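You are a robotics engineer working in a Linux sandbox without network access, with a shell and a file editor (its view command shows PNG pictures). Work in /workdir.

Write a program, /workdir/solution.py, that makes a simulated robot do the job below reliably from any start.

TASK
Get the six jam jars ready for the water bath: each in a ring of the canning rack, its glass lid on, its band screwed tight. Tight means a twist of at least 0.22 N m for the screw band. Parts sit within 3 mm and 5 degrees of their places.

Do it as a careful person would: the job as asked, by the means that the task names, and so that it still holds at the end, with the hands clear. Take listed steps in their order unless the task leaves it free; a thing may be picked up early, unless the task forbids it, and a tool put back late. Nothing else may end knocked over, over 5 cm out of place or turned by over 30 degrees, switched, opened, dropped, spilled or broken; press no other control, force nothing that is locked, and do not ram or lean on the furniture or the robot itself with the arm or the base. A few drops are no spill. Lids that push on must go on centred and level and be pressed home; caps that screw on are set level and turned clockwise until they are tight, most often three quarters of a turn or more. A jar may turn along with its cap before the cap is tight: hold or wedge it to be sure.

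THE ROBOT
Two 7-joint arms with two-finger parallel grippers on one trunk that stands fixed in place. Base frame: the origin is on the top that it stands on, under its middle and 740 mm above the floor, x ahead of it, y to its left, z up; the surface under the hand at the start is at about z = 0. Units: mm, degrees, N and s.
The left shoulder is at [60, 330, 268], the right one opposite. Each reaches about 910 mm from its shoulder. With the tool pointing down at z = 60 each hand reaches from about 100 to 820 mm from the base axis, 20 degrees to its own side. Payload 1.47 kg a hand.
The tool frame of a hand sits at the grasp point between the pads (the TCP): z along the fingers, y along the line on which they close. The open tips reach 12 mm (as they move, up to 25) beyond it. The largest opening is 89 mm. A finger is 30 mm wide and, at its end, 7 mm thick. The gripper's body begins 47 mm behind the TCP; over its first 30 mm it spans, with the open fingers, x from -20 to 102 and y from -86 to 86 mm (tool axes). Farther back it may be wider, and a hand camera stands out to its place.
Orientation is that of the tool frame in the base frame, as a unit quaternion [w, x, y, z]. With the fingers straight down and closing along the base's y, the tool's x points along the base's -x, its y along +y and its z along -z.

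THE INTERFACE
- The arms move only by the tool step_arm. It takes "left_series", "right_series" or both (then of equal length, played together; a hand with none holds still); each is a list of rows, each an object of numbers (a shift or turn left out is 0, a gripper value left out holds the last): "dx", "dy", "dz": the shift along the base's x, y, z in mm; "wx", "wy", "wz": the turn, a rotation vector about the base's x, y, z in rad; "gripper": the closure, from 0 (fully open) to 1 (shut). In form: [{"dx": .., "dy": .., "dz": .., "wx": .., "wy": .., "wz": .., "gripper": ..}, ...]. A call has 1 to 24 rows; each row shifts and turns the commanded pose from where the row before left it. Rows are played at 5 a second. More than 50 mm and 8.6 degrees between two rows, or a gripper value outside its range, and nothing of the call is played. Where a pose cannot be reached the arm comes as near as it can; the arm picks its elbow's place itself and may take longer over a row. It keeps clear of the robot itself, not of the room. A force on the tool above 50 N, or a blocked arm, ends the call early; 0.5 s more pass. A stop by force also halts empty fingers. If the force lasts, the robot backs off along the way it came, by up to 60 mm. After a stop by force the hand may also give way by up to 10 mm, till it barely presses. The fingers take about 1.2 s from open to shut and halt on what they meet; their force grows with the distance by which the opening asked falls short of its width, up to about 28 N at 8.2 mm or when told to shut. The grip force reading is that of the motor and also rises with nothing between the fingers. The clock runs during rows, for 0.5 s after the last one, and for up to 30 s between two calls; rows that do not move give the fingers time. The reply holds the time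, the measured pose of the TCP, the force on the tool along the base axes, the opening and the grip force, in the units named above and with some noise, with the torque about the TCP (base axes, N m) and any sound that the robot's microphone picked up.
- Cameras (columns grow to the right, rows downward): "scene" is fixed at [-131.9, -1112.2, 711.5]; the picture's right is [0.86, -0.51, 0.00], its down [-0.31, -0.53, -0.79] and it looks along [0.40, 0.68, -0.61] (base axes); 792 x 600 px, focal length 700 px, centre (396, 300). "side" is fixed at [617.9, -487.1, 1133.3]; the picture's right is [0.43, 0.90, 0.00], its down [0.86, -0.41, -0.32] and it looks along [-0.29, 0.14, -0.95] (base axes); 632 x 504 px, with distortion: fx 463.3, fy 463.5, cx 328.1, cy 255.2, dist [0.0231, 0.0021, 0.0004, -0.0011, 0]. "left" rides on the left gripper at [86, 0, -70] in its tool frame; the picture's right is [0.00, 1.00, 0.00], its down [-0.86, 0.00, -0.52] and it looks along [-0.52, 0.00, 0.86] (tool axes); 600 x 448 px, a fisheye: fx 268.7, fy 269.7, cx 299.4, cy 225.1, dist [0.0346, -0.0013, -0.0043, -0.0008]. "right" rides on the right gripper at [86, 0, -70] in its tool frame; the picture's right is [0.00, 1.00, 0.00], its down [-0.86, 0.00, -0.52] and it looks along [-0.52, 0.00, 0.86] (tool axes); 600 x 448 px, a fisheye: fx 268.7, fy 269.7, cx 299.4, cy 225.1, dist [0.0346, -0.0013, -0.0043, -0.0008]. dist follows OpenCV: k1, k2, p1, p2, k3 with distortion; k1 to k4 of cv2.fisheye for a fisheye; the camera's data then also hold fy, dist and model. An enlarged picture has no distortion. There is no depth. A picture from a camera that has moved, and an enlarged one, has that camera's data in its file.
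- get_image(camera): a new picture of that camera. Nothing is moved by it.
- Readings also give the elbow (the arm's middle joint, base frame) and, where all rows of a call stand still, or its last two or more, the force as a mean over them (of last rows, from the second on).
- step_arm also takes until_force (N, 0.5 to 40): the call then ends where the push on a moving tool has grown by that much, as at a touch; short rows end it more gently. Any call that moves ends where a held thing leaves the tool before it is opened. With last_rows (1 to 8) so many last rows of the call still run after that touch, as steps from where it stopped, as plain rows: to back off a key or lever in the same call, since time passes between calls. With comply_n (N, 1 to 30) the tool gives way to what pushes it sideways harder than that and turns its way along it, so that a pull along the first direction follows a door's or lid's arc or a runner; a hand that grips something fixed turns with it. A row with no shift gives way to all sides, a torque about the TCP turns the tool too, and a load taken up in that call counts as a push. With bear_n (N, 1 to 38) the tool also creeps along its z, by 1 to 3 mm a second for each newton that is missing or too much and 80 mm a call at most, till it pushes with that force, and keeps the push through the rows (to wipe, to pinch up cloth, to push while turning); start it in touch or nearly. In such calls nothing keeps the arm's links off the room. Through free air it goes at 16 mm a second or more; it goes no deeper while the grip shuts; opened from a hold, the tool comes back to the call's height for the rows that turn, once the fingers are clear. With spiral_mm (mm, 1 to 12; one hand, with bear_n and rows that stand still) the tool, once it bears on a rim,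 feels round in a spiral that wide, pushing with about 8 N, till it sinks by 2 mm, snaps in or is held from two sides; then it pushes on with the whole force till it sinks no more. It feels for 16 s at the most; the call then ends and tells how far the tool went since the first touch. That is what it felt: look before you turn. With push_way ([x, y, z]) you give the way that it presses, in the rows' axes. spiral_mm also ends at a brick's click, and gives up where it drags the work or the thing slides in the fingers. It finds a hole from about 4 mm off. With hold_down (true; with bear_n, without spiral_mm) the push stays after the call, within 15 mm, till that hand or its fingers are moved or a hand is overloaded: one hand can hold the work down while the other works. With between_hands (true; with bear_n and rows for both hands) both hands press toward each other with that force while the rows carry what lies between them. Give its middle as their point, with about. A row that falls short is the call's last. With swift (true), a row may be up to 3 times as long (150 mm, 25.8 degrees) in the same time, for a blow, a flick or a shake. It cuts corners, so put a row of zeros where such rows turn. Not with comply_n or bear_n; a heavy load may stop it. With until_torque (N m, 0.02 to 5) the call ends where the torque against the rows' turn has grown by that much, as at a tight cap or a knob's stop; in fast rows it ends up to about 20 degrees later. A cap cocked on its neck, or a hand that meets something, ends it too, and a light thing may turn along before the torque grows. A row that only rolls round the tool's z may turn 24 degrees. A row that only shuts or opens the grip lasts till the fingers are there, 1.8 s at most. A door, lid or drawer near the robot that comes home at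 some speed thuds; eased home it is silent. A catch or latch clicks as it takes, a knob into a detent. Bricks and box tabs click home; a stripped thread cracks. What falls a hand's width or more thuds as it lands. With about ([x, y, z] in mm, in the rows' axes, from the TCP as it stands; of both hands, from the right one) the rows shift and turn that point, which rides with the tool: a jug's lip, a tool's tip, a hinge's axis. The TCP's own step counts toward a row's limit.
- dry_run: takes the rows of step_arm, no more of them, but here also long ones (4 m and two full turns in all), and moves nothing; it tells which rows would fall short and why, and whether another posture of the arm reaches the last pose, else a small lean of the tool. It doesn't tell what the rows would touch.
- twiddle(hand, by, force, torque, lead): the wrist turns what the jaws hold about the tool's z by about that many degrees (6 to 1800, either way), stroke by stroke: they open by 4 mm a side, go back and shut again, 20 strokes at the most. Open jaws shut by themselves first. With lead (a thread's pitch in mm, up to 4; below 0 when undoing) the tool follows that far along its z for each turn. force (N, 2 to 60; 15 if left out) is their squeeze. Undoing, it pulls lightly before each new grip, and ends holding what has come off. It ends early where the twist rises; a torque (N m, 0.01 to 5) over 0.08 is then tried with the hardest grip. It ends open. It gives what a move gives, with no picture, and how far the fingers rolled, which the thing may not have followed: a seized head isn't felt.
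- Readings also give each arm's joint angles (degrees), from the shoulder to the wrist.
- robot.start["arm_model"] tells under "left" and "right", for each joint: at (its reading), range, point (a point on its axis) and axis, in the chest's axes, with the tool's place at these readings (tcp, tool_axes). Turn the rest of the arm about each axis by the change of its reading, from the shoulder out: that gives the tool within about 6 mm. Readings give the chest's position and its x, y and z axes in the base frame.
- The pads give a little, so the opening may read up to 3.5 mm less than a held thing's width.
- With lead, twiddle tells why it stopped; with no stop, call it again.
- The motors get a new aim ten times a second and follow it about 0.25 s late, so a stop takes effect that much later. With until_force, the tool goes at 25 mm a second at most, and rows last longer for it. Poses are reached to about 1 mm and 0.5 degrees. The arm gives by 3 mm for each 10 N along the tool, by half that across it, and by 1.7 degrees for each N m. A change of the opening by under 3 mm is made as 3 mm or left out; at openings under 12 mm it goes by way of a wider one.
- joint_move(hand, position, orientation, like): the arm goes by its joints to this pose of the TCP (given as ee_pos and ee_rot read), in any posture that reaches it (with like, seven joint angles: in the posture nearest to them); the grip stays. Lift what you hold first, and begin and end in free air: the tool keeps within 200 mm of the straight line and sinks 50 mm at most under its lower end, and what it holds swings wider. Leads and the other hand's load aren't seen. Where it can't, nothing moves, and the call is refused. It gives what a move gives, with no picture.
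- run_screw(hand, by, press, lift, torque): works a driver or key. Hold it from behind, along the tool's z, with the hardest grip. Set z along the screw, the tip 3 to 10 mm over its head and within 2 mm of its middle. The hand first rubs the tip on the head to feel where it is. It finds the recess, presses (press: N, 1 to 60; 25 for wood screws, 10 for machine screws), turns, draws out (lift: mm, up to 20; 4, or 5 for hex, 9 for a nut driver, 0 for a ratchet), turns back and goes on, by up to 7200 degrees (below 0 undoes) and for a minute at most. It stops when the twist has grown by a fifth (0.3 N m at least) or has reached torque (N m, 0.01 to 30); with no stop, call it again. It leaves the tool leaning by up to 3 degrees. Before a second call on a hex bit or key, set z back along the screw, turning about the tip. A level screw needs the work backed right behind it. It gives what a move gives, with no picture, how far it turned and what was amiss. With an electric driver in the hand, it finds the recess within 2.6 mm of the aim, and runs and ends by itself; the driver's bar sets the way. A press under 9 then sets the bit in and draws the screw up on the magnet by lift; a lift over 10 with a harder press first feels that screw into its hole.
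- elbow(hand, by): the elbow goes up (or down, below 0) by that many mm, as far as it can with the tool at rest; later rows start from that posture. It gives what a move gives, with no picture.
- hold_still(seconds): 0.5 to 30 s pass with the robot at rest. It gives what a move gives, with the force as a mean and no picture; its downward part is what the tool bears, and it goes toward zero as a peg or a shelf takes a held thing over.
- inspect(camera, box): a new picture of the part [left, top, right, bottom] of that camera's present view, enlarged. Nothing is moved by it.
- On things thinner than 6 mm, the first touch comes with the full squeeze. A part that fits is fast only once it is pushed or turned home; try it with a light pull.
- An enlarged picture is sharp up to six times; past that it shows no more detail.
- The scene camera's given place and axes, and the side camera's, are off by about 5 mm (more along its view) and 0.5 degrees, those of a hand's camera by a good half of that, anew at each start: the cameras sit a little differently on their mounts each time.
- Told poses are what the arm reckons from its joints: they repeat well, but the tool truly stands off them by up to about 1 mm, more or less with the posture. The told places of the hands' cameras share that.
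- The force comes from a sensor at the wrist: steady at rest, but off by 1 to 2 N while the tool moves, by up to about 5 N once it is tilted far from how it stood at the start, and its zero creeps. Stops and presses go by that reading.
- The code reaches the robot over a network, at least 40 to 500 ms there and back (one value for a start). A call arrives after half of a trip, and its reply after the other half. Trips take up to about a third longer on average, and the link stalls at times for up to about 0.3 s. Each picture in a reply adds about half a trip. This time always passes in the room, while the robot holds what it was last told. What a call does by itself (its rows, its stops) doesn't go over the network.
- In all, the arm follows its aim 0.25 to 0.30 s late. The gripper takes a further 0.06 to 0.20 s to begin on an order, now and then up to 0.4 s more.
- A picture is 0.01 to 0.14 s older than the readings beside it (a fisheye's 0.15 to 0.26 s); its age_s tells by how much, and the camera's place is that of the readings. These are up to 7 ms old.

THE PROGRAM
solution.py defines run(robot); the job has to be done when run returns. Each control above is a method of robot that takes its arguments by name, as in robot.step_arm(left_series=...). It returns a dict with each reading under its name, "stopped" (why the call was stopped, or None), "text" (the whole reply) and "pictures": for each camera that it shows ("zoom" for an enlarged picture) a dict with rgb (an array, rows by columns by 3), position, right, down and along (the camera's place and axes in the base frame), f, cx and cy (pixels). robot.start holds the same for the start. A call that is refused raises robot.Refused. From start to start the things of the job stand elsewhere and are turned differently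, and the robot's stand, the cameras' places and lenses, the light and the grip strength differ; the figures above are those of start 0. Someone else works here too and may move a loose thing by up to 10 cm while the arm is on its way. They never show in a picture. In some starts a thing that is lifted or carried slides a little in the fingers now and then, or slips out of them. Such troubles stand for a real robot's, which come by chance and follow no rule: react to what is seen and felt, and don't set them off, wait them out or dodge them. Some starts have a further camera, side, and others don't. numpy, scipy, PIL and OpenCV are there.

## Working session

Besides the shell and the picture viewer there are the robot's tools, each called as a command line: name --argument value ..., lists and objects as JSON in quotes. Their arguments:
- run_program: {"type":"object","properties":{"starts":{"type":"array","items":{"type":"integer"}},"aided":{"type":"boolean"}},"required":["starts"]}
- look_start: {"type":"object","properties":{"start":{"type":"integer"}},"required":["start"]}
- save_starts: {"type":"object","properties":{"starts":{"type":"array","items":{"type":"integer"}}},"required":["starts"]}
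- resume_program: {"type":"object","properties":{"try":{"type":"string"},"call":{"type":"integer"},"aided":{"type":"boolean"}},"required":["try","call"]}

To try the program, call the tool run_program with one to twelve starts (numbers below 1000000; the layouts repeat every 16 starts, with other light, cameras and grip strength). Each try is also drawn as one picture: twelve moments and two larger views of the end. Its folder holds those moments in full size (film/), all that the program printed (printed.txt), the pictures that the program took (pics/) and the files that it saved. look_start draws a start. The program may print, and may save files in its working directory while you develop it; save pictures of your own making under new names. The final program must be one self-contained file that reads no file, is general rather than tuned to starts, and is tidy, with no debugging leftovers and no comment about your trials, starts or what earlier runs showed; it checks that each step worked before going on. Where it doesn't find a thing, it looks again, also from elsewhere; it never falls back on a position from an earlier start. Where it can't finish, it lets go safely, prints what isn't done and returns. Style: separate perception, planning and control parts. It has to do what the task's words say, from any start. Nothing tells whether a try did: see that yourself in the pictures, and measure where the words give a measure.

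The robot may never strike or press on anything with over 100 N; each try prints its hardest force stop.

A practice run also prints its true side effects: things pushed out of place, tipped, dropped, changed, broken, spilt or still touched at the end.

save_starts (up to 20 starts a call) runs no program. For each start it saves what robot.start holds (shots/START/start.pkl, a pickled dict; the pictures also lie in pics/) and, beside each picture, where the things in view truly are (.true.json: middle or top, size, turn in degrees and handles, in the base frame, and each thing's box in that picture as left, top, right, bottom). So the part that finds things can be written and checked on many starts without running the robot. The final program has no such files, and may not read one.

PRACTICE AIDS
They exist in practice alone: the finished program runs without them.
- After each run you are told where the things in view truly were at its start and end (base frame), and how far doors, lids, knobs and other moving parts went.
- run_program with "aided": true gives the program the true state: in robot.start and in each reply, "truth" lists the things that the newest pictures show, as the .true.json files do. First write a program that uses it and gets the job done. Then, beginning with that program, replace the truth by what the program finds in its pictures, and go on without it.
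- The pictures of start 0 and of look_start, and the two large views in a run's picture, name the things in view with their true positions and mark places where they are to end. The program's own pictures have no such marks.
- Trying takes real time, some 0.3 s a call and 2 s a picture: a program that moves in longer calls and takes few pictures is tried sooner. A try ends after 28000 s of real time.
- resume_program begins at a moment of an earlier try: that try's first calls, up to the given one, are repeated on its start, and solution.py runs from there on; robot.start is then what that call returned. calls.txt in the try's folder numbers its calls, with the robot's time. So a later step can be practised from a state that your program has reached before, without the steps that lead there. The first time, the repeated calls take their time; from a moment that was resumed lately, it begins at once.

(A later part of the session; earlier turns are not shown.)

run_program --starts '[52,55,32,33,35,38,40,43,45]' --aided true

```text
start 52: the program ran to its end; ended at 3159 s after 1737 calls; force stops 0; side effects: none; picture: runs/035_start52/film.png
truly, at the start (base frame, mm): canning rack middle [378.0, 100.0, 35.0], turned -95.0 degrees; red jam jar middle [317.0, 291.0, 40.0], turned 3.0 degrees; glass lid middle [185.0, 276.0, 7.0], turned 89.0 degrees; red jam jar middle [523.0, 445.0, 40.0], turned 169.0 degrees; glass lid middle [424.0, 418.0, 7.0], turned -110.0 degrees; red jam jar middle [230.0, 405.0, 40.0], turned -130.0 degrees; glass lid middle [337.0, 527.0, 7.0], turned 107.0 degrees; red jam jar middle [439.0, 294.0, 40.0], turned -77.0 degrees; glass lid middle [257.0, -89.0, 7.0], turned -83.0 degrees; red jam jar middle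 [337.0, 425.0, 40.0], turned -76.0 degrees; glass lid middle [201.0, -169.0, 7.0], turned -86.0 degrees; red jam jar middle [517.0, 530.0, 40.0], turned -88.0 degrees; glass lid middle [184.0, -285.0, 7.0], turned -179.0 degrees; screw band middle [399.0, -166.0, 11.0], turned 38.0 degrees; screw band middle [174.0, 29.0, 11.0], turned -151.0 degrees; screw band middle [291.0, -280.0, 11.0], turned -123.0 degrees
truly, at the end (base frame, mm): canning rack middle [377.0, 100.0, 35.0], turned -96.0 degrees; red jam jar middle [386.0, 179.0, 48.0], turned 57.0 degrees; glass lid middle [303.0, 65.0, 88.0], turned 74.0 degrees; red jam jar middle [313.0, 146.0, 48.0], turned -157.0 degrees; glass lid middle [386.0, 179.0, 88.0], turned 11.0 degrees; red jam jar middle [370.0, 19.0, 48.0], turned -118.0 degrees; glass lid middle [313.0, 146.0, 88.0], turned 9.0 degrees; red jam jar middle [443.0, 52.0, 48.0], turned 176.0 degrees; glass lid middle [443.0, 52.0, 88.0], turned -44.0 degrees; red jam jar middle [303.0, 66.0, 48.0], turned -102.0 degrees; glass lid middle [451.0, 133.0, 88.0], turned 17.0 degrees; red jam jar middle [451.0, 133.0, 48.0], turned -135.0 degrees; glass lid middle [370.0, 19.0, 88.0], turned -168.0 degrees; screw band middle [313.0, 146.0, 87.0], turned -139.0 degrees; screw band middle [386.0, 179.0, 87.0], turned -146.0 degrees; screw band middle [370.0, 19.0, 87.0], turned 136.0 degrees
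[220 445s] SETBACK the grip missed the lid
[1737 3158s] end [4, 4, 4, 4, 4, 4] real 4366

start 55: the program ran to its end; ended at 2332 s after 1346 calls; force stops 0; side effects: none; picture: runs/035_start55/film.png
truly, at the start (base frame, mm): canning rack middle [367.0, -295.0, 35.0], turned -92.0 degrees; red jam jar middle [153.0, -183.0, 40.0], turned -163.0 degrees; glass lid middle [247.0, -99.0, 7.0], turned -99.0 degrees; red jam jar middle [334.0, -48.0, 40.0], turned -48.0 degrees; glass lid middle [419.0, -118.0, 7.0], turned 92.0 degrees; red jam jar middle [358.0, 60.0, 40.0], turned -51.0 degrees; glass lid middle [191.0, 74.0, 7.0], turned 179.0 degrees; red jam jar middle [506.0, -115.0, 40.0], turned -81.0 degrees; glass lid middle [186.0, -379.0, 7.0], turned -9.0 degrees; red jam jar middle [599.0, -27.0, 40.0], turned -103.0 degrees; glass lid middle [82.0, -484.0, 7.0], turned 170.0 degrees; red jam jar middle [511.0, 112.0, 40.0], turned 143.0 degrees; glass lid middle [400.0, -735.0, 7.0], turned -9.0 degrees; screw band middle [250.0, -496.0, 11.0], turned 112.0 degrees; screw band middle [267.0, -639.0, 11.0], turned -146.0 degrees; screw band middle [123.0, -672.0, 11.0], turned -168.0 degrees
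truly, at the end (base frame, mm): canning rack middle [368.0, -295.0, 35.0], turned -92.0 degrees; red jam jar middle [439.0, -259.0, 48.0], turned 177.0 degrees; glass lid middle [300.0, -253.0, 88.0], turned -49.0 degrees; red jam jar middle [370.0, -216.0, 48.0], turned 7.0 degrees; glass lid middle [295.0, -333.0, 88.0], turned 63.0 degrees; red jam jar middle [301.0, -253.0, 48.0], turned -140.0 degrees; glass lid middle [370.0, -216.0, 88.0], turned -102.0 degrees; red jam jar middle [365.0, -374.0, 48.0], turned -121.0 degrees; glass lid middle [365.0, -374.0, 88.0], turned -19.0 degrees; red jam jar middle [296.0, -333.0, 48.0], turned 178.0 degrees; glass lid middle [436.0, -339.0, 88.0], turned -102.0 degrees; red jam jar middle [436.0, -339.0, 48.0], turned 116.0 degrees; glass lid middle [439.0, -258.0, 88.0], turned 29.0 degrees; screw band middle [370.0, -216.0, 87.0], turned -37.0 degrees; screw band middle [365.0, -374.0, 87.0], turned -64.0 degrees; screw band middle [439.0, -259.0, 87.0], turned 21.0 degrees
[200 384s] SETBACK the grip missed the jar
[1346 2332s] end [4, 4, 4, 4, 4, 4] real 3697

start 32: the program ran to its end; ended at 2430 s after 1391 calls; force stops 0; side effects: none; picture: runs/035_start32/film.png
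truly, at the start (base frame, mm): canning rack middle [378.0, -288.0, 35.0], turned -93.0 degrees; red jam jar middle [310.0, -109.0, 40.0], turned 25.0 degrees; glass lid middle [152.0, -216.0, 7.0], turned -87.0 degrees; red jam jar middle [354.0, 13.0, 40.0], turned -98.0 degrees; glass lid middle [191.0, -92.0, 7.0], turned -73.0 degrees; red jam jar middle [239.0, -9.0, 40.0], turned 96.0 degrees; glass lid middle [130.0, 82.0, 7.0], turned 176.0 degrees; red jam jar middle [550.0, 176.0, 40.0], turned -116.0 degrees; glass lid middle [120.0, -555.0, 7.0], turned 11.0 degrees; red jam jar middle [409.0, -84.0, 40.0], turned -123.0 degrees; glass lid middle [367.0, -627.0, 7.0], turned -66.0 degrees; red jam jar middle [466.0, 22.0, 40.0], turned -97.0 degrees; glass lid middle [285.0, -777.0, 7.0], turned -48.0 degrees; screw band middle [320.0, -499.0, 11.0], turned 174.0 degrees; screw band middle [443.0, -538.0, 11.0], turned -178.0 degrees; screw band middle [414.0, -756.0, 11.0], turned -170.0 degrees
truly, at the end (base frame, mm): canning rack middle [378.0, -289.0, 35.0], turned -93.0 degrees; red jam jar middle [460.0, -121.0, 40.0], turned 97.0 degrees; glass lid middle [308.0, -325.0, 88.0], turned -171.0 degrees; red jam jar middle [307.0, -325.0, 48.0], turned 71.0 degrees; glass lid middle [382.0, -209.0, 88.0], turned 52.0 degrees; red jam jar middle [311.0, -244.0, 48.0], turned 134.0 degrees; glass lid middle [375.0, -367.0, 88.0], turned -77.0 degrees; red jam jar middle [382.0, -208.0, 48.0], turned 60.0 degrees; glass lid middle [487.0, -409.0, 7.0], turned 107.0 degrees; red jam jar middle [449.0, -252.0, 48.0], turned -120.0 degrees; glass lid middle [460.0, -122.0, 81.0], turned -148.0 degrees; red jam jar middle [374.0, -368.0, 48.0],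 turned -151.0 degrees; glass lid middle [449.0, -252.0, 88.0], turned -27.0 degrees; screw band middle [382.0, -208.0, 87.0], turned 106.0 degrees; screw band middle [449.0, -252.0, 87.0], turned -35.0 degrees; screw band middle [374.0, -368.0, 87.0], turned 67.0 degrees
Not done: ring 2 has no lid.
Not done: ring 5 has no jar.
[382 711s] SETBACK no lid was within reach
[410 749s] SETBACK no lid was within reach
[435 786s] SETBACK no lid was within reach
[462 829s] SETBACK no lid was within reach
[1391 2430s] end [4, 1, 4, 4, 0, 4] real 3567

start 33: the program ran to its end; ended at 2464 s after 1362 calls; force stops 11, the hardest at 70 N; side effects: none; picture: runs/035_start33/film.png
truly, at the start (base frame, mm): canning rack middle [375.0, -87.0, 35.0], turned -83.0 degrees; red jam jar middle [356.0, 107.0, 40.0], turned -92.0 degrees; glass lid middle [131.0, -113.0, 7.0], turned -25.0 degrees; red jam jar middle [252.0, 98.0, 40.0], turned -59.0 degrees; glass lid middle [238.0, 365.0, 7.0], turned 2.0 degrees; red jam jar middle [142.0, 14.0, 40.0], turned 47.0 degrees; glass lid middle [71.0, 156.0, 7.0], turned 177.0 degrees; red jam jar middle [461.0, 107.0, 40.0], turned -90.0 degrees; glass lid middle [428.0, -435.0, 7.0], turned 4.0 degrees; red jam jar middle [309.0, 207.0, 40.0], turned -8.0 degrees; glass lid middle [185.0, -548.0, 7.0], turned 134.0 degrees; red jam jar middle [440.0, 197.0, 40.0], turned 36.0 degrees; glass lid middle [569.0, -365.0, 7.0], turned 47.0 degrees; screw band middle [236.0, -434.0, 11.0], turned -139.0 degrees; screw band middle [185.0, -271.0, 11.0], turned 117.0 degrees; screw band middle [288.0, -558.0, 11.0], turned -150.0 degrees
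truly, at the end (base frame, mm): canning rack middle [446.0, 74.0, 35.0], turned -72.0 degrees; red jam jar middle [393.0, 13.0, 48.0], turned -81.0 degrees; glass lid middle [487.0, 209.0, 7.0], turned 121.0 degrees; red jam jar middle [525.0, 57.0, 48.0], turned 17.0 degrees; glass lid middle [368.0, 90.0, 88.0], turned -52.0 degrees; red jam jar middle [471.0, -3.0, 48.0], turned 174.0 degrees; glass lid middle [422.0, 150.0, 88.0], turned 145.0 degrees; red jam jar middle [500.0, 134.0, 48.0], turned -9.0 degrees; glass lid middle [525.0, 57.0, 88.0], turned -109.0 degrees; red jam jar middle [421.0, 150.0, 48.0], turned -44.0 degrees; glass lid middle [470.0, -2.0, 89.0], turned -105.0 degrees; red jam jar middle [368.0, 90.0, 48.0], turned 60.0 degrees; glass lid middle [394.0, 14.0, 88.0], turned 128.0 degrees; screw band middle [525.0, 57.0, 87.0], turned 3.0 degrees; screw band middle [185.0, -271.0, 11.0], turned 117.0 degrees; screw band middle [368.0, 90.0, 87.0], turned 6.0 degrees
Not done: ring 4 has no band.
Not done: ring 6 has no lid.
[439 817s] SETBACK the right arm was stopped: stopped in row 3 (right hand): the force on the tool passed its limit at 54 N (the r
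[441 819s] SETBACK the right arm was stopped: stopped in row 3 (right hand): the force on the tool passed its limit at 50 N (the r
[443 822s] SETBACK the right arm was stopped: stopped in row 7 (right hand): the force on the tool passed its limit at 68 N (the r
[445 824s] SETBACK the right arm was stopped: stopped in row 3 (right hand): the force on the tool passed its limit at 59 N (the r
[1362 2464s] end [4, 4, 4, 2, 4, 1] real 3597

start 35: the program ran to its end; ended at 2944 s after 1730 calls; force stops 0; side effects: none; picture: runs/035_start35/film.png
truly, at the start (base frame, mm): canning rack middle [362.0, 103.0, 35.0], turned -91.0 degrees; red jam jar middle [350.0, 292.0, 40.0], turned 160.0 degrees; glass lid middle [238.0, 356.0, 7.0], turned 162.0 degrees; red jam jar middle [161.0, 450.0, 40.0], turned -132.0 degrees; glass lid middle [533.0, 436.0, 7.0], turned 43.0 degrees; red jam jar middle [296.0, 449.0, 40.0], turned -6.0 degrees; glass lid middle [123.0, 163.0, 7.0], turned -103.0 degrees; red jam jar middle [480.0, 274.0, 40.0], turned -94.0 degrees; glass lid middle [215.0, -78.0, 7.0], turned 169.0 degrees; red jam jar middle [430.0, 402.0, 40.0], turned 180.0 degrees; glass lid middle [146.0, -164.0, 7.0], turned 98.0 degrees; red jam jar middle [378.0, 493.0, 40.0], turned 166.0 degrees; glass lid middle [348.0, -284.0, 7.0], turned 7.0 degrees; screw band middle [156.0, 37.0, 11.0], turned 87.0 degrees; screw band middle [479.0, -89.0, 11.0], turned -111.0 degrees; screw band middle [355.0, -76.0, 11.0], turned -98.0 degrees
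truly, at the end (base frame, mm): canning rack middle [363.0, 103.0, 35.0], turned -92.0 degrees; red jam jar middle [361.0, 21.0, 48.0], turned 82.0 degrees; glass lid middle [431.0, 60.0, 89.0], turned 59.0 degrees; red jam jar middle [431.0, 61.0, 48.0], turned 42.0 degrees; glass lid middle [365.0, 184.0, 88.0], turned -146.0 degrees; red jam jar middle [365.0, 184.0, 48.0], turned 1.0 degrees; glass lid middle [297.0, 145.0, 88.0], turned -34.0 degrees; red jam jar middle [434.0, 141.0, 48.0], turned 112.0 degrees; glass lid middle [434.0, 141.0, 88.0], turned -43.0 degrees; red jam jar middle [292.0, 65.0, 48.0], turned -121.0 degrees; glass lid middle [361.0, 22.0, 88.0], turned 138.0 degrees; red jam jar middle [296.0, 145.0, 48.0], turned 8.0 degrees; glass lid middle [292.0, 65.0, 88.0], turned -24.0 degrees; screw band middle [365.0, 184.0, 87.0], turned 82.0 degrees; screw band middle [296.0, 145.0, 87.0], turned 81.0 degrees; screw band middle [502.0, 104.0, 15.0], turned 174.0 degrees
Not done: ring 2 has a band that is not tight.
Not done: ring 5 has no band.
[153 285s] SETBACK the grip missed the jar
[544 894s] SETBACK no band was within reach
[629 1052s] SETBACK no band was within reach
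[655 1089s] SETBACK no band was within reach
[1730 2944s] end [4, 3, 4, 4, 2, 4] real 4167

start 38: the program ran to its end; ended at 2558 s after 1605 calls; force stops 1, the hardest at 50 N; side effects: none; picture: runs/035_start38/film.png
truly, at the start (base frame, mm): canning rack middle [366.0, 102.0, 35.0], turned 89.0 degrees; red jam jar middle [343.0, 290.0, 40.0], turned -5.0 degrees; glass lid middle [124.0, 174.0, 7.0], turned 67.0 degrees; red jam jar middle [377.0, 515.0, 40.0], turned 153.0 degrees; glass lid middle [258.0, 344.0, 7.0], turned 8.0 degrees; red jam jar middle [346.0, 425.0, 40.0], turned 2.0 degrees; glass lid middle [184.0, 510.0, 7.0], turned 17.0 degrees; red jam jar middle [426.0, 348.0, 40.0], turned -77.0 degrees; glass lid middle [303.0, -166.0, 7.0], turned -51.0 degrees; red jam jar middle [512.0, 330.0, 40.0], turned 1.0 degrees; glass lid middle [140.0, -250.0, 7.0], turned 143.0 degrees; red jam jar middle [609.0, 383.0, 40.0], turned -163.0 degrees; glass lid middle [413.0, -352.0, 7.0], turned -3.0 degrees; screw band middle [547.0, -344.0, 11.0], turned 17.0 degrees; screw band middle [153.0, 58.0, 11.0], turned -116.0 degrees; screw band middle [302.0, -257.0, 11.0], turned 100.0 degrees
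truly, at the end (base frame, mm): canning rack middle [368.0, 102.0, 35.0], turned 88.0 degrees; red jam jar middle [486.0, 330.0, 40.0], turned -139.0 degrees; glass lid middle [438.0, 138.0, 88.0], turned -89.0 degrees; red jam jar middle [297.0, 64.0, 48.0], turned -95.0 degrees; glass lid middle [300.0, 144.0, 88.0], turned -130.0 degrees; red jam jar middle [436.0, 59.0, 48.0], turned 115.0 degrees; glass lid middle [486.0, 330.0, 81.0], turned -29.0 degrees; red jam jar middle [300.0, 144.0, 48.0], turned -152.0 degrees; glass lid middle [298.0, 64.0, 88.0], turned -87.0 degrees; red jam jar middle [365.0, 21.0, 48.0], turned -69.0 degrees; glass lid middle [366.0, 21.0, 88.0], turned 107.0 degrees; red jam jar middle [439.0, 139.0, 48.0], turned -159.0 degrees; glass lid middle [436.0, 59.0, 88.0], turned 131.0 degrees; screw band middle [436.0, 59.0, 87.0], turned -69.0 degrees; screw band middle [300.0, 144.0, 87.0], turned -57.0 degrees; screw band middle [297.0, 64.0, 87.0], turned 161.0 degrees
Not done: ring 1 has no jar.
[352 601s] SETBACK the lid slipped out of the hand
[455 754s] SETBACK the lid slipped out of the hand
[1059 1700s] SETBACK the closed jar slipped out of the hand
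[1177 1873s] SETBACK the closed jar slipped out of the hand
[1605 2558s] end [0, 4, 4, 4, 4, 4] real 3722

start 40: the program ran to its end; ended at 2547 s after 1554 calls; force stops 0; side effects: none; picture: runs/035_start40/film.png
truly, at the start (base frame, mm): canning rack middle [357.0, -481.0, 35.0], turned -90.0 degrees; red jam jar middle [178.0, -244.0, 40.0], turned -47.0 degrees; glass lid middle [283.0, -310.0, 7.0], turned -49.0 degrees; red jam jar middle [541.0, -103.0, 40.0], turned -4.0 degrees; glass lid middle [144.0, -121.0, 7.0], turned 109.0 degrees; red jam jar middle [294.0, -103.0, 40.0], turned 162.0 degrees; glass lid middle [434.0, -86.0, 7.0], turned 38.0 degrees; red jam jar middle [422.0, -295.0, 40.0], turned 88.0 degrees; glass lid middle [145.0, -524.0, 7.0], turned 1.0 degrees; red jam jar middle [368.0, -197.0, 40.0], turned -177.0 degrees; glass lid middle [342.0, -839.0, 7.0], turned 139.0 degrees; red jam jar middle [534.0, -197.0, 40.0], turned -83.0 degrees; glass lid middle [130.0, -614.0, 7.0], turned -60.0 degrees; screw band middle [326.0, -655.0, 11.0], turned -110.0 degrees; screw band middle [428.0, -754.0, 11.0], turned -1.0 degrees; screw band middle [60.0, -766.0, 11.0], turned -117.0 degrees
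truly, at the end (base frame, mm): canning rack middle [353.0, -480.0, 35.0], turned -89.0 degrees; red jam jar middle [482.0, -343.0, 40.0], turned -151.0 degrees; glass lid middle [283.0, -442.0, 88.0], turned 44.0 degrees; red jam jar middle [283.0, -442.0, 48.0], turned 169.0 degrees; glass lid middle [355.0, -559.0, 88.0], turned 5.0 degrees; red jam jar middle [353.0, -401.0, 48.0], turned -66.0 degrees; glass lid middle [423.0, -519.0, 88.0], turned 100.0 degrees; red jam jar middle [355.0, -560.0, 48.0], turned 118.0 degrees; glass lid middle [353.0, -400.0, 88.0], turned 81.0 degrees; red jam jar middle [422.0, -439.0, 48.0], turned 155.0 degrees; glass lid middle [482.0, -343.0, 81.0], turned 155.0 degrees; red jam jar middle [423.0, -520.0, 48.0], turned -134.0 degrees; glass lid middle [423.0, -439.0, 88.0], turned -10.0 degrees; screw band middle [283.0, -442.0, 87.0], turned -1.0 degrees; screw band middle [422.0, -439.0, 87.0], turned 6.0 degrees; screw band middle [482.0, -343.0, 79.0], turned 164.0 degrees
Not done: ring 3 has no jar.
[600 991s] SETBACK the closed jar slipped out of the hand
[882 1447s] SETBACK the closed jar slipped out of the hand
[1091 1777s] SETBACK the closed jar slipped out of the hand
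[1554 2547s] end [4, 4, 0, 4, 4, 4] real 3925

start 43: the program ran to its end; ended at 1982 s after 1176 calls; force stops 0; side effects: none; picture: runs/035_start43/film.png
truly, at the start (base frame, mm): canning rack middle [355.0, 10.0, 35.0], turned -90.0 degrees; red jam jar middle [449.0, 197.0, 40.0], turned -71.0 degrees; glass lid middle [173.0, 44.0, 7.0], turned 117.0 degrees; red jam jar middle [336.0, 301.0, 40.0], turned -64.0 degrees; glass lid middle [266.0, 201.0, 7.0], turned 4.0 degrees; red jam jar middle [159.0, 460.0, 40.0], turned -156.0 degrees; glass lid middle [521.0, 443.0, 7.0], turned 75.0 degrees; red jam jar middle [294.0, 421.0, 40.0], turned -89.0 degrees; glass lid middle [202.0, -165.0, 7.0], turned -112.0 degrees; red jam jar middle [520.0, 339.0, 40.0], turned 46.0 degrees; glass lid middle [202.0, -277.0, 7.0], turned 115.0 degrees; red jam jar middle [376.0, 410.0, 40.0], turned -81.0 degrees; glass lid middle [292.0, -182.0, 7.0], turned -88.0 degrees; screw band middle [182.0, -39.0, 11.0], turned 88.0 degrees; screw band middle [522.0, -290.0, 11.0], turned -172.0 degrees; screw band middle [263.0, -473.0, 11.0], turned -8.0 degrees
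truly, at the end (base frame, mm): canning rack middle [355.0, 10.0, 35.0], turned -90.0 degrees; red jam jar middle [287.0, -29.0, 48.0], turned 149.0 degrees; glass lid middle [355.0, 92.0, 88.0], turned 69.0 degrees; red jam jar middle [355.0, 91.0, 48.0], turned -74.0 degrees; glass lid middle [286.0, 50.0, 88.0], turned -51.0 degrees; red jam jar middle [423.0, 51.0, 48.0], turned -85.0 degrees; glass lid middle [423.0, 50.0, 88.0], turned 41.0 degrees; red jam jar middle [423.0, -30.0, 48.0], turned -144.0 degrees; glass lid middle [422.0, -30.0, 88.0], turned 8.0 degrees; red jam jar middle [355.0, -68.0, 48.0], turned -157.0 degrees; glass lid middle [286.0, -29.0, 88.0], turned -64.0 degrees; red jam jar middle [286.0, 50.0, 48.0], turned -60.0 degrees; glass lid middle [355.0, -68.0, 88.0], turned -4.0 degrees; screw band middle [355.0, 91.0, 87.0], turned 142.0 degrees; screw band middle [423.0, 51.0, 87.0], turned 97.0 degrees; screw band middle [355.0, -68.0, 87.0], turned 42.0 degrees
[493 858s] SETBACK the lid slipped out of the hand
[773 1336s] SETBACK the closed jar slipped out of the hand
[914 1556s] SETBACK joint_move was refused: it found no way there; nothing moved
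[1176 1982s] end [4, 4, 4, 4, 4, 4] real 3045

start 45: the program ran to its end; ended at 2370 s after 1345 calls; force stops 0; side effects: none; picture: runs/035_start45/film.png
truly, at the start (base frame, mm): canning rack middle [355.0, 110.0, 35.0], turned -90.0 degrees; red jam jar middle [134.0, 468.0, 40.0], turned -3.0 degrees; glass lid middle [150.0, 231.0, 7.0], turned 56.0 degrees; red jam jar middle [391.0, 362.0, 40.0], turned 10.0 degrees; glass lid middle [261.0, 277.0, 7.0], turned 6.0 degrees; red jam jar middle [413.0, 466.0, 40.0], turned -109.0 degrees; glass lid middle [388.0, 550.0, 7.0], turned -84.0 degrees; red jam jar middle [486.0, 305.0, 40.0], turned -27.0 degrees; glass lid middle [140.0, -253.0, 7.0], turned 12.0 degrees; red jam jar middle [537.0, 490.0, 40.0], turned -157.0 degrees; glass lid middle [154.0, 109.0, 7.0], turned -5.0 degrees; red jam jar middle [291.0, 386.0, 40.0], turned 96.0 degrees; glass lid middle [284.0, -333.0, 7.0], turned -170.0 degrees; screw band middle [459.0, -102.0, 11.0], turned -101.0 degrees; screw band middle [213.0, -102.0, 11.0], turned 117.0 degrees; screw band middle [353.0, -86.0, 11.0], turned 7.0 degrees
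truly, at the end (base frame, mm): canning rack middle [355.0, 110.0, 35.0], turned -90.0 degrees; red jam jar middle [356.0, 30.0, 48.0], turned 103.0 degrees; glass lid middle [424.0, 70.0, 88.0], turned -25.0 degrees; red jam jar middle [286.0, 150.0, 48.0], turned 104.0 degrees; glass lid middle [286.0, 150.0, 88.0], turned -120.0 degrees; red jam jar middle [355.0, 191.0, 48.0], turned 164.0 degrees; glass lid middle [426.0, 151.0, 88.0], turned 1.0 degrees; red jam jar middle [286.0, 70.0, 48.0], turned -42.0 degrees; glass lid middle [285.0, 70.0, 88.0], turned -131.0 degrees; red jam jar middle [425.0, 151.0, 48.0], turned 163.0 degrees; glass lid middle [355.0, 190.0, 88.0], turned 116.0 degrees; red jam jar middle [424.0, 70.0, 48.0], turned 134.0 degrees; glass lid middle [355.0, 30.0, 88.0], turned 54.0 degrees; screw band middle [286.0, 150.0, 87.0], turned 48.0 degrees; screw band middle [355.0, 191.0, 87.0], turned -128.0 degrees; screw band middle [425.0, 151.0, 87.0], turned -69.0 degrees
[305 576s] SETBACK joint_move was refused: it found no way there; nothing moved
[1345 2370s] end [4, 4, 4, 4, 4, 4] real 3452
```

```bash
cd /workdir; ls runs | tail -15; wc -l dev/src/*; cat dev/fl.sh
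```

```text
033_start43
033_start45
033_start52
033_start55
034_start10
034_start40
035_start32
035_start33
035_start35
035_start38
035_start40
035_start43
035_start45
035_start52
035_start55
  262 dev/src/a_head.py
  291 dev/src/b_view.py
  189 dev/src/c_parts.py
   80 dev/src/d_bench.py
  209 dev/src/e_plan.py
  175 dev/src/f_arm.py
  672 dev/src/g_job.py
   51 dev/src/z_dev.py
 1929 total
#!/bin/bash
# fl.sh RUNPREFIX: fallen-part story of runs
for d in /workdir/runs/$1*; do echo == $(basename $d); grep -h -E "FALLEN \['|DROP|SETBACK|MOVED|righting \[\]|took|set down|NO WAY${2:+|$2}" $d/log.txt | grep -v "SETBACK dropped" | sed 's/\.0\([],]\)/\1/g; s/  */ /g; s/ [0-9]*s\]/]/; s/[,'"'"']//g; s/c\[[^]]*\] y[-0-9]* t0 //' | cut -c1-140; done
```

```bash
cd /workdir; cat dev/src/a_head.py dev/src/f_arm.py
```

```text
"""Get six jam jars ready for the water bath.

The jars go into the rings of the rack, then the lids go on, then the bands are
run down their threads. A jar spins in its ring long before its band is tight,
so at last one hand lifts each jar by its band, the other holds the glass, and
the band is twisted tight before the jar goes back into its ring.

Units: mm, degrees, N and N m, in the robot's base frame.
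"""
import copy
import itertools
from collections import Counter
from contextlib import suppress
from dataclasses import dataclass, field, replace
from functools import cached_property, lru_cache

import cv2
import numpy as np
from scipy import ndimage
from scipy.optimize import linear_sum_assignment
from scipy.spatial.transform import Rotation

# ---------------------------------------------------------------------------
# The things and their measures
# ---------------------------------------------------------------------------


ALL, NEAR, FAR = 0, 1, -1   # the side of a circle on which it shows as an edge, from above
RED, GOLD, MINT, ORANGE = range(4)
PALETTE = ((0.7, 0.27), (0.15, -0.35), (-0.2, 0.13), (0.8, -0.25))      # their redness and blueness


@dataclass(frozen=True)
class Look:
    """The edges by which a round part shows. Heights count from its foot."""
    hue: tuple          # weights of red, green and blue that make it stand out
    edges: tuple        # (radius, height, side) of circles; a hole's radius is negative
    flank: tuple = ()   # (radius, low, high) of a side that shows as two straight edges
    dark: bool = False  # whether the weights are for the logarithms of the colours


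@dataclass(frozen=True)
class Kind:
    """A kind of round part."""
    name: str
    radius: float
    height: float
    top: Look           # as it shows from above,
    body: Look          # from the side
    base: Look          # and from below
    skin: tuple         # (radius, height, colour) of the corners of its profile, from the foot up
    tip_z: float        # height of the fingertips over its foot when it is gripped from above
    entry_z: float      # height of its foot over the table where it enters its place
    seat_z: float       # and once it rests there
    play: float         # how far off it may be and still enter

    @property
    def width(self):
        return 2 * self.radius

    @property
    def colours(self):
        return sorted({colour for _, _, colour in self.skin})


JAM_TOP = Look((1.05, -0.95, 0.05), ((22.6, 69.5, ALL),))
JAM = Look((1.0, -1.0, 0.0), ((22.6, 69.5, FAR), (24.5, 3.2, NEAR)), (26.2, 14.0, 54.0), dark=True)
JAM_BASE = replace(JAM_TOP, edges=((25.0, 3.2, ALL),))
RUBBER = Look((1.0, -0.9, -0.1), ((25.5, 6.0, ALL), (-21.0, 5.0, ALL)))
GLASS = Look((-0.9, 0.6, 0.6), ((25.85, 13.0, FAR), (25.85, 9.4, NEAR)))
BRASS = Look((0.75, 0.1, -0.45), ((28.3, 21.7, ALL), (-19.6, 21.7, ALL)))
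BRASS_BASE = replace(BRASS, edges=((29.5, 0.0, ALL), (-19.6, 21.0, FAR)))
BRASS_ON_JAR = replace(BRASS, edges=((28.3, 89.7, ALL), (-19.6, 89.7, ALL)))

JAR_BASE = ((0, 3, RED), (24.5, 3, RED), (26.2, 8, RED), (26.2, 58, RED))
JAR_SKIN = (*JAR_BASE, (22.6, 66, RED), (22.6, 69.5, RED), (0, 69.5, RED))
CLOSED_SKIN = (*JAR_BASE, (29.5, 68, RED), (29.5, 90, GOLD), (19.6, 90, GOLD), (0, 88, MINT))
LID_SKIN = ((0, 0, MINT), (21, 0, MINT), (21, 6, MINT), (26, 6, ORANGE), (26, 9, ORANGE),
            (26, 13, MINT), (0, 13, MINT))
BAND_SKIN = ((19.6, 21, GOLD), (28, 21, GOLD), (27, 0, GOLD), (29.5, 0, GOLD), (29.5, 22, GOLD),
             (19.6, 22, GOLD))

JAR = Kind("jar", 29.0, 80.0, JAM_TOP, JAM, JAM_BASE, JAR_SKIN,
           tip_z=42.0, entry_z=43.0, seat_z=8.0, play=1.8)
LID = Kind("lid", 26.0, 13.0, GLASS, GLASS, RUBBER, LID_SKIN,
           tip_z=7.5, entry_z=88.0, seat_z=82.0, play=1.2)
BAND = Kind("band", 29.5, 22.0, BRASS, BRASS, BRASS_BASE, BAND_SKIN,
            tip_z=4.5, entry_z=95.0, seat_z=82.0, play=0.7)
CLOSED_JAR = replace(JAR, name="closed jar", radius=29.5, height=90.0, tip_z=68.0,
                     top=BRASS_ON_JAR, body=BRASS_ON_JAR, skin=CLOSED_SKIN)
KINDS = (JAR, LID, BAND)

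RING_COUNT = 6
RING_CIRCLE = 80.0      # from the rack's middle to the middle of a ring
RING_RADIUS = 31.9
HUB_RADIUS = 46.4
HOOP_RADIUS = 113.3
WIRE_Z = 41.2           # height of the rings, the hub and the upper hoop
LOW_HOOP_Z = 7.8
HANDLE_BAR = (124.5, 33.0, 67.3)    # its distance from the middle, half its length, its height

UP = np.array([0.0, 0.0, 1.0])


@dataclass(eq=False)
class Part:
    """A part as it was seen: the middle of its foot and its axis."""
    kind: Kind
    foot: np.ndarray
    axis: np.ndarray = field(default_factory=UP.copy)
    score: float = 0.0

    @property
    def xy(self):
        return self.foot[:2]

    @property
    def tilt(self):
        return angle_between(self.axis, UP)

    @property
    def middle(self):
        return self.along(0.5)

    def along(self, share):
        return self.foot + share * self.kind.height * self.axis

    def hull(self):
        """Points round both of its ends."""
        ends = np.array([self.foot, self.along(1)])
        return circle(ends, self.kind.radius, self.axis, 12)[0].reshape(-1, 3)


@dataclass
class Pose:
    """A pose of the tool: the TCP and the tool's axes as columns."""
    position: np.ndarray
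    axes: np.ndarray

    @property
    def heading(self):
        """The bearing of the camera's side of the hand."""
        return float(bearing(self.axes[:, 1])) + 90.0

    def shifted(self, shift):
        return Pose(self.position + shift, self.axes)

    def at_z(self, z):
        return Pose(at_height(self.position, z), self.axes)

    def local(self, part):
        """A part of the room, told in the tool's frame."""
        return Part(part.kind, (part.foot - self.position) @ self.axes, part.axis @ self.axes)

    def world(self, part):
        """A part told in the tool's frame, as it stands in the room."""
        return Part(part.kind, self.position + self.axes @ part.foot, self.axes @ part.axis)


@dataclass
class Rack:
    xy: np.ndarray
    yaw: float

    def ring(self, index):
        return self.xy + RING_CIRCLE * direction(self.yaw + 60.0 * index)[:2]

    def handles(self):
        """Points and tangents of the bars of the two handles."""
        distance, half, z = HANDLE_BAR
        along, across = direction(self.yaw), direction(self.yaw + 90.0)
        bar = at_height(self.xy, z) + np.linspace(-half, half, 14)[:, None] * along
        points = np.vstack([bar + distance * across, bar - distance * across])
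        return points, np.broadcast_to(along, points.shape)


# ---------------------------------------------------------------------------
# Geometry
# ---------------------------------------------------------------------------


def norm(v):
    return np.linalg.norm(v, axis=-1)


def dot(a, b):
    return (a * b).sum(-1)


def unit(v):
    return v / (norm(v)[..., None] + 1e-12)


def wrap(angle, period=360.0):
    return (angle + period / 2) % period - period / 2


def direction(angle):
    a = np.radians(angle)
    return np.stack([np.cos(a), np.sin(a), np.zeros_like(a)], -1)


def bearing(v):
    return np.degrees(np.arctan2(v[..., 1], v[..., 0]))


def angle_between(a, b):
    return float(np.degrees(np.arctan2(norm(np.cross(a, b)), a @ b)))


def at_height(xy, z):
    return np.array([xy[0], xy[1], z], float)


def turn(axis, angle):
    """Rotation matrices about an axis, for one angle or an array of them."""
    return Rotation.from_rotvec(np.multiply.outer(np.radians(angle), axis)).as_matrix()


def tool_axes(heading, lean=0.0):
    """The hand pointing down, then leaning towards its camera's side."""
    return turn(UP, heading) @ turn(np.array([0.0, 1.0, 0.0]), lean) @ np.diag([1.0, -1.0, -1.0])


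def rotation_between(old, new):
    """The rotation vector (rad) that takes one orientation to another."""
    return Rotation.from_matrix(new @ old.T).as_rotvec()


def circle(centre, radius, axis=UP, count=48):
    """Points and tangents of circles; centres and axes may be arrays."""
    centre, axis = np.broadcast_arrays(centre, axis)
    u = unit(np.cross(axis, np.where(np.abs(axis[..., 2:]) > 0.7, [1.0, 0.0, 0.0], UP)))
    u, v = u[..., None, :], np.cross(axis, u)[..., None, :]
    a = np.linspace(0, 2 * np.pi, count, endpoint=False)[:, None]
    return (centre[..., None, :] + radius * (np.cos(a) * u + np.sin(a) * v),
            np.cos(a) * v - np.sin(a) * u)


def joined(curves):
    points, tangents = zip(*curves)
    return np.concatenate(points, -2), np.concatenate(tangents, -2)


def rack_outline(rack):
    rings = [circle(at_height(rack.ring(i), WIRE_Z), RING_RADIUS) for i in range(RING_COUNT)]
    return joined(rings + [circle(at_height(rack.xy, WIRE_Z), HUB_RADIUS, count=72),
                           circle(at_height(rack.xy, WIRE_Z), HOOP_RADIUS, count=144),
                           circle(at_height(rack.xy, LOW_HOOP_Z), HOOP_RADIUS, count=72),
                           rack.handles()])


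def grid(low, high, step):
    """The (x, y) of a regular grid, as an array of rows by columns by 2."""
    axes = [np.arange(a, b + step / 2, step) for a, b in zip(low, high)]
    return np.stack(np.meshgrid(*axes, indexing="ij"), -1)


def lifted(xy, z):
    return np.concatenate([xy, np.full(xy.shape[:-1] + (1,), float(z))], -1)


# ---------------------------------------------------------------------------
# Control
# ---------------------------------------------------------------------------

FULL_OPENING = 88.8
MAX_ROWS = 24


class Setback(Exception):
    """A step did not work out."""


class Moved(Setback):
    """A part is elsewhere than planned, and all else is in order."""


class OutOfReach(Setback):
    """An arm fell short of a pose without meeting anything."""


def row(shift=(0, 0, 0), rotation=(0, 0, 0)):
    return dict(zip(("dx", "dy", "dz", "wx", "wy", "wz"), map(float, (*shift, *rotation))))


def rows_through(poses, step=45.0, degrees=8.4):
    """Rows that lead from the first pose through the others."""
    rows = []
    for old, new in itertools.pairwise(poses):
        shift, rotation = new.position - old.position, rotation_between(old.axes, new.axes)
        count = int(np.ceil(max(norm(shift) / step, np.degrees(norm(rotation)) / degrees, 1e-9)))
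        rows += [row(shift / count, rotation / count) for _ in range(count)]
    return rows


class Link:
    """The robot with its newest readings."""

    def __init__(self, robot):
        self.robot, self.readings = robot, robot.start

    def call(self, control, **arguments):
        """Works a control that moves or waits, and tells why it stopped early, if it did."""
        try:
            self.readings = getattr(self.robot, control)(**arguments)
        except self.robot.Refused as refusal:
            raise Setback(f"{control} was refused: {refusal}") from refusal
        return self.readings["stopped"]


class Arm:
    def __init__(self, link, hand):
        self.link, self.hand = link, hand
        self.side = 1 if hand == "left" else -1
        start = link.robot.start
        self.shoulder = np.add(start["chest position"], [60.0, 330.0 * self.side, 0.0])
        self.mount = np.zeros(6)
        self.table_colour = None
        self.held = None        # the part in the hand, in the tool's frame
        self.station = None     # name of the place where the arm waits
        self.aim = self.pose.position   # where the rows so far have sent the TCP

    def _reading(self, name):
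        return np.array(self.link.readings[f"{self.hand}_{name}"], float)

    @property
    def pose(self):
        w, x, y, z = self._reading("ee_rot")
        return Pose(self._reading("ee_pos"), Rotation.from_quat([x, y, z, w]).as_matrix())

    @property
    def roll(self):
        return arm_plane(self.shoulder, self.pose)[2]

    @property
    def opening(self):
        return float(self._reading("width"))

    @property
    def gripping(self):
        return self._reading("finger_force") > 5 and self.opening > 10

    def settle(self):
        """Waits till the arm is at rest and gives the force and the moment on the tool."""
        self.link.call("hold_still", seconds=0.5)
        return np.array([self._reading("ft_force"), self._reading("moment")])

    def look(self):
        self.settle()
        picture = self.link.robot.get_image(camera=self.hand)["pictures"][self.hand]
        keep(self, picture)  #D
        return View(picture, self.pose, self.opening, self.mount, self.table_colour)

    def play(self, rows, **options):
        """Plays any number of rows and tells why they stopped early, if they did."""
        self.station = None
        for first in range(0, len(rows), MAX_ROWS):
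            series = {f"{self.hand}_series": rows[first:first + MAX_ROWS]}
            stopped = self.link.call("step_arm", **series, **options)
            if not stopped and "out of reach" in self.link.readings["text"]:
                stopped = "out of reach"
            if stopped:
                if "changed by" not in stopped: note("   stop:", stopped[:75], self.pose.position, len(rows))  #D
                if self.held and "left the tool" in stopped:
                    raise Setback(f"the {self.held.kind.name} slipped out of the hand")
                return stopped
        return None

    def follow(self, poses, step, **options):
        """Plays rows through some poses.

        The hand lands a little beside each aim, so rows count from the aim, not from the hand.
        """
        off = self.pose.position - self.aim
        start = Pose(self.aim + off * (0.3 if norm(off) < 1.2 else 1.0), self.pose.axes)
        stopped = self.play(rows_through([start, *poses], step), **options)
        self.aim = self.pose.position if stopped else poses[-1].position
        return stopped

    def can_follow(self, poses):
        poses = [*poses[:-3:len(poses) // 12 + 1], *poses[-3:]]
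        for step in (40, 80, 160, np.inf):
            rows = rows_through([self.pose, *poses], step, degrees=np.inf)
            if len(rows) <= MAX_ROWS:
                break
        reply = self.link.robot.dry_run(**{f"{self.hand}_series": rows})
        if "fall short" in reply["text"]: note("   dry:", reply["text"][:200])  #D
        return "fall short" not in reply["text"]

    def move(self, *poses):
        stopped = self.follow(poses, 30.0 if self.held else 45.0)
        if stopped not in (None, "out of reach"):
            raise Setback(f"the {self.hand} arm was stopped: {stopped}")
        if norm(self.pose.position - poses[-1].position) > 8:
            note([l for l in self.link.readings["text"].split("\n") if "out of reach" in l], joints(self))  #D
            raise OutOfReach(f"the {self.hand} hand fell short of its aim")

    def touch(self, pose, force, step):
        """Goes gently to a pose, or till it meets something, and gives the way then left."""
        self.follow([pose], step, until_force=force)
        return float(norm(self.aim - pose.position))

    def spin(self, angle, step=23.0, **options):
        """Turns the hand about its own axis; clockwise from behind is positive."""
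        count = int(abs(angle) / step) + 1
        rotation = self.pose.axes[:, 2] * np.radians(angle / count)
        return self.play([row(rotation=rotation)] * count, **options)

    def set_opening(self, width):
        if abs(self.opening - width) > 2:
            self.play([{"gripper": float(np.clip(1 - width / FULL_OPENING, 0, 1))}])

    def grip(self, width, slack=4.0):
        """Shuts the hand and tells whether it met a thing of that width, or by slack less."""
        self.set_opening(0.0)
        return self.gripping and -slack < self.opening - width < 3.5

    def raise_elbow(self):
        """Turning the hand makes the elbow drift sideways; this brings it back on top."""
        sideways = direction(arm_plane(self.shoulder, self.pose)[1] + 90)
        for _ in range(3):
            if abs((self._reading("elbow") - self.shoulder) @ sideways) > 90:
                self.link.call("elbow", hand=self.hand, by=300)

    def go_by_joints(self, pose, posture):
        x, y, z, w = Rotation.from_matrix(pose.axes).as_quat().tolist()
        if stopped := self.link.call("joint_move", hand=self.hand, position=pose.position.tolist(),
                                     orientation=[w, x, y, z], like=list(posture)):
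            raise Setback(f"the {self.hand} arm was stopped: {stopped}")

    def outward_pose(self, distance, azimuth, roll, z):
        """A downward pose; its angles count towards the arm's own side of the robot."""
        position = self.shoulder + distance * direction(self.side * azimuth)
        return Pose(at_height(position, z), tool_axes(self.side * (azimuth + roll)))
```

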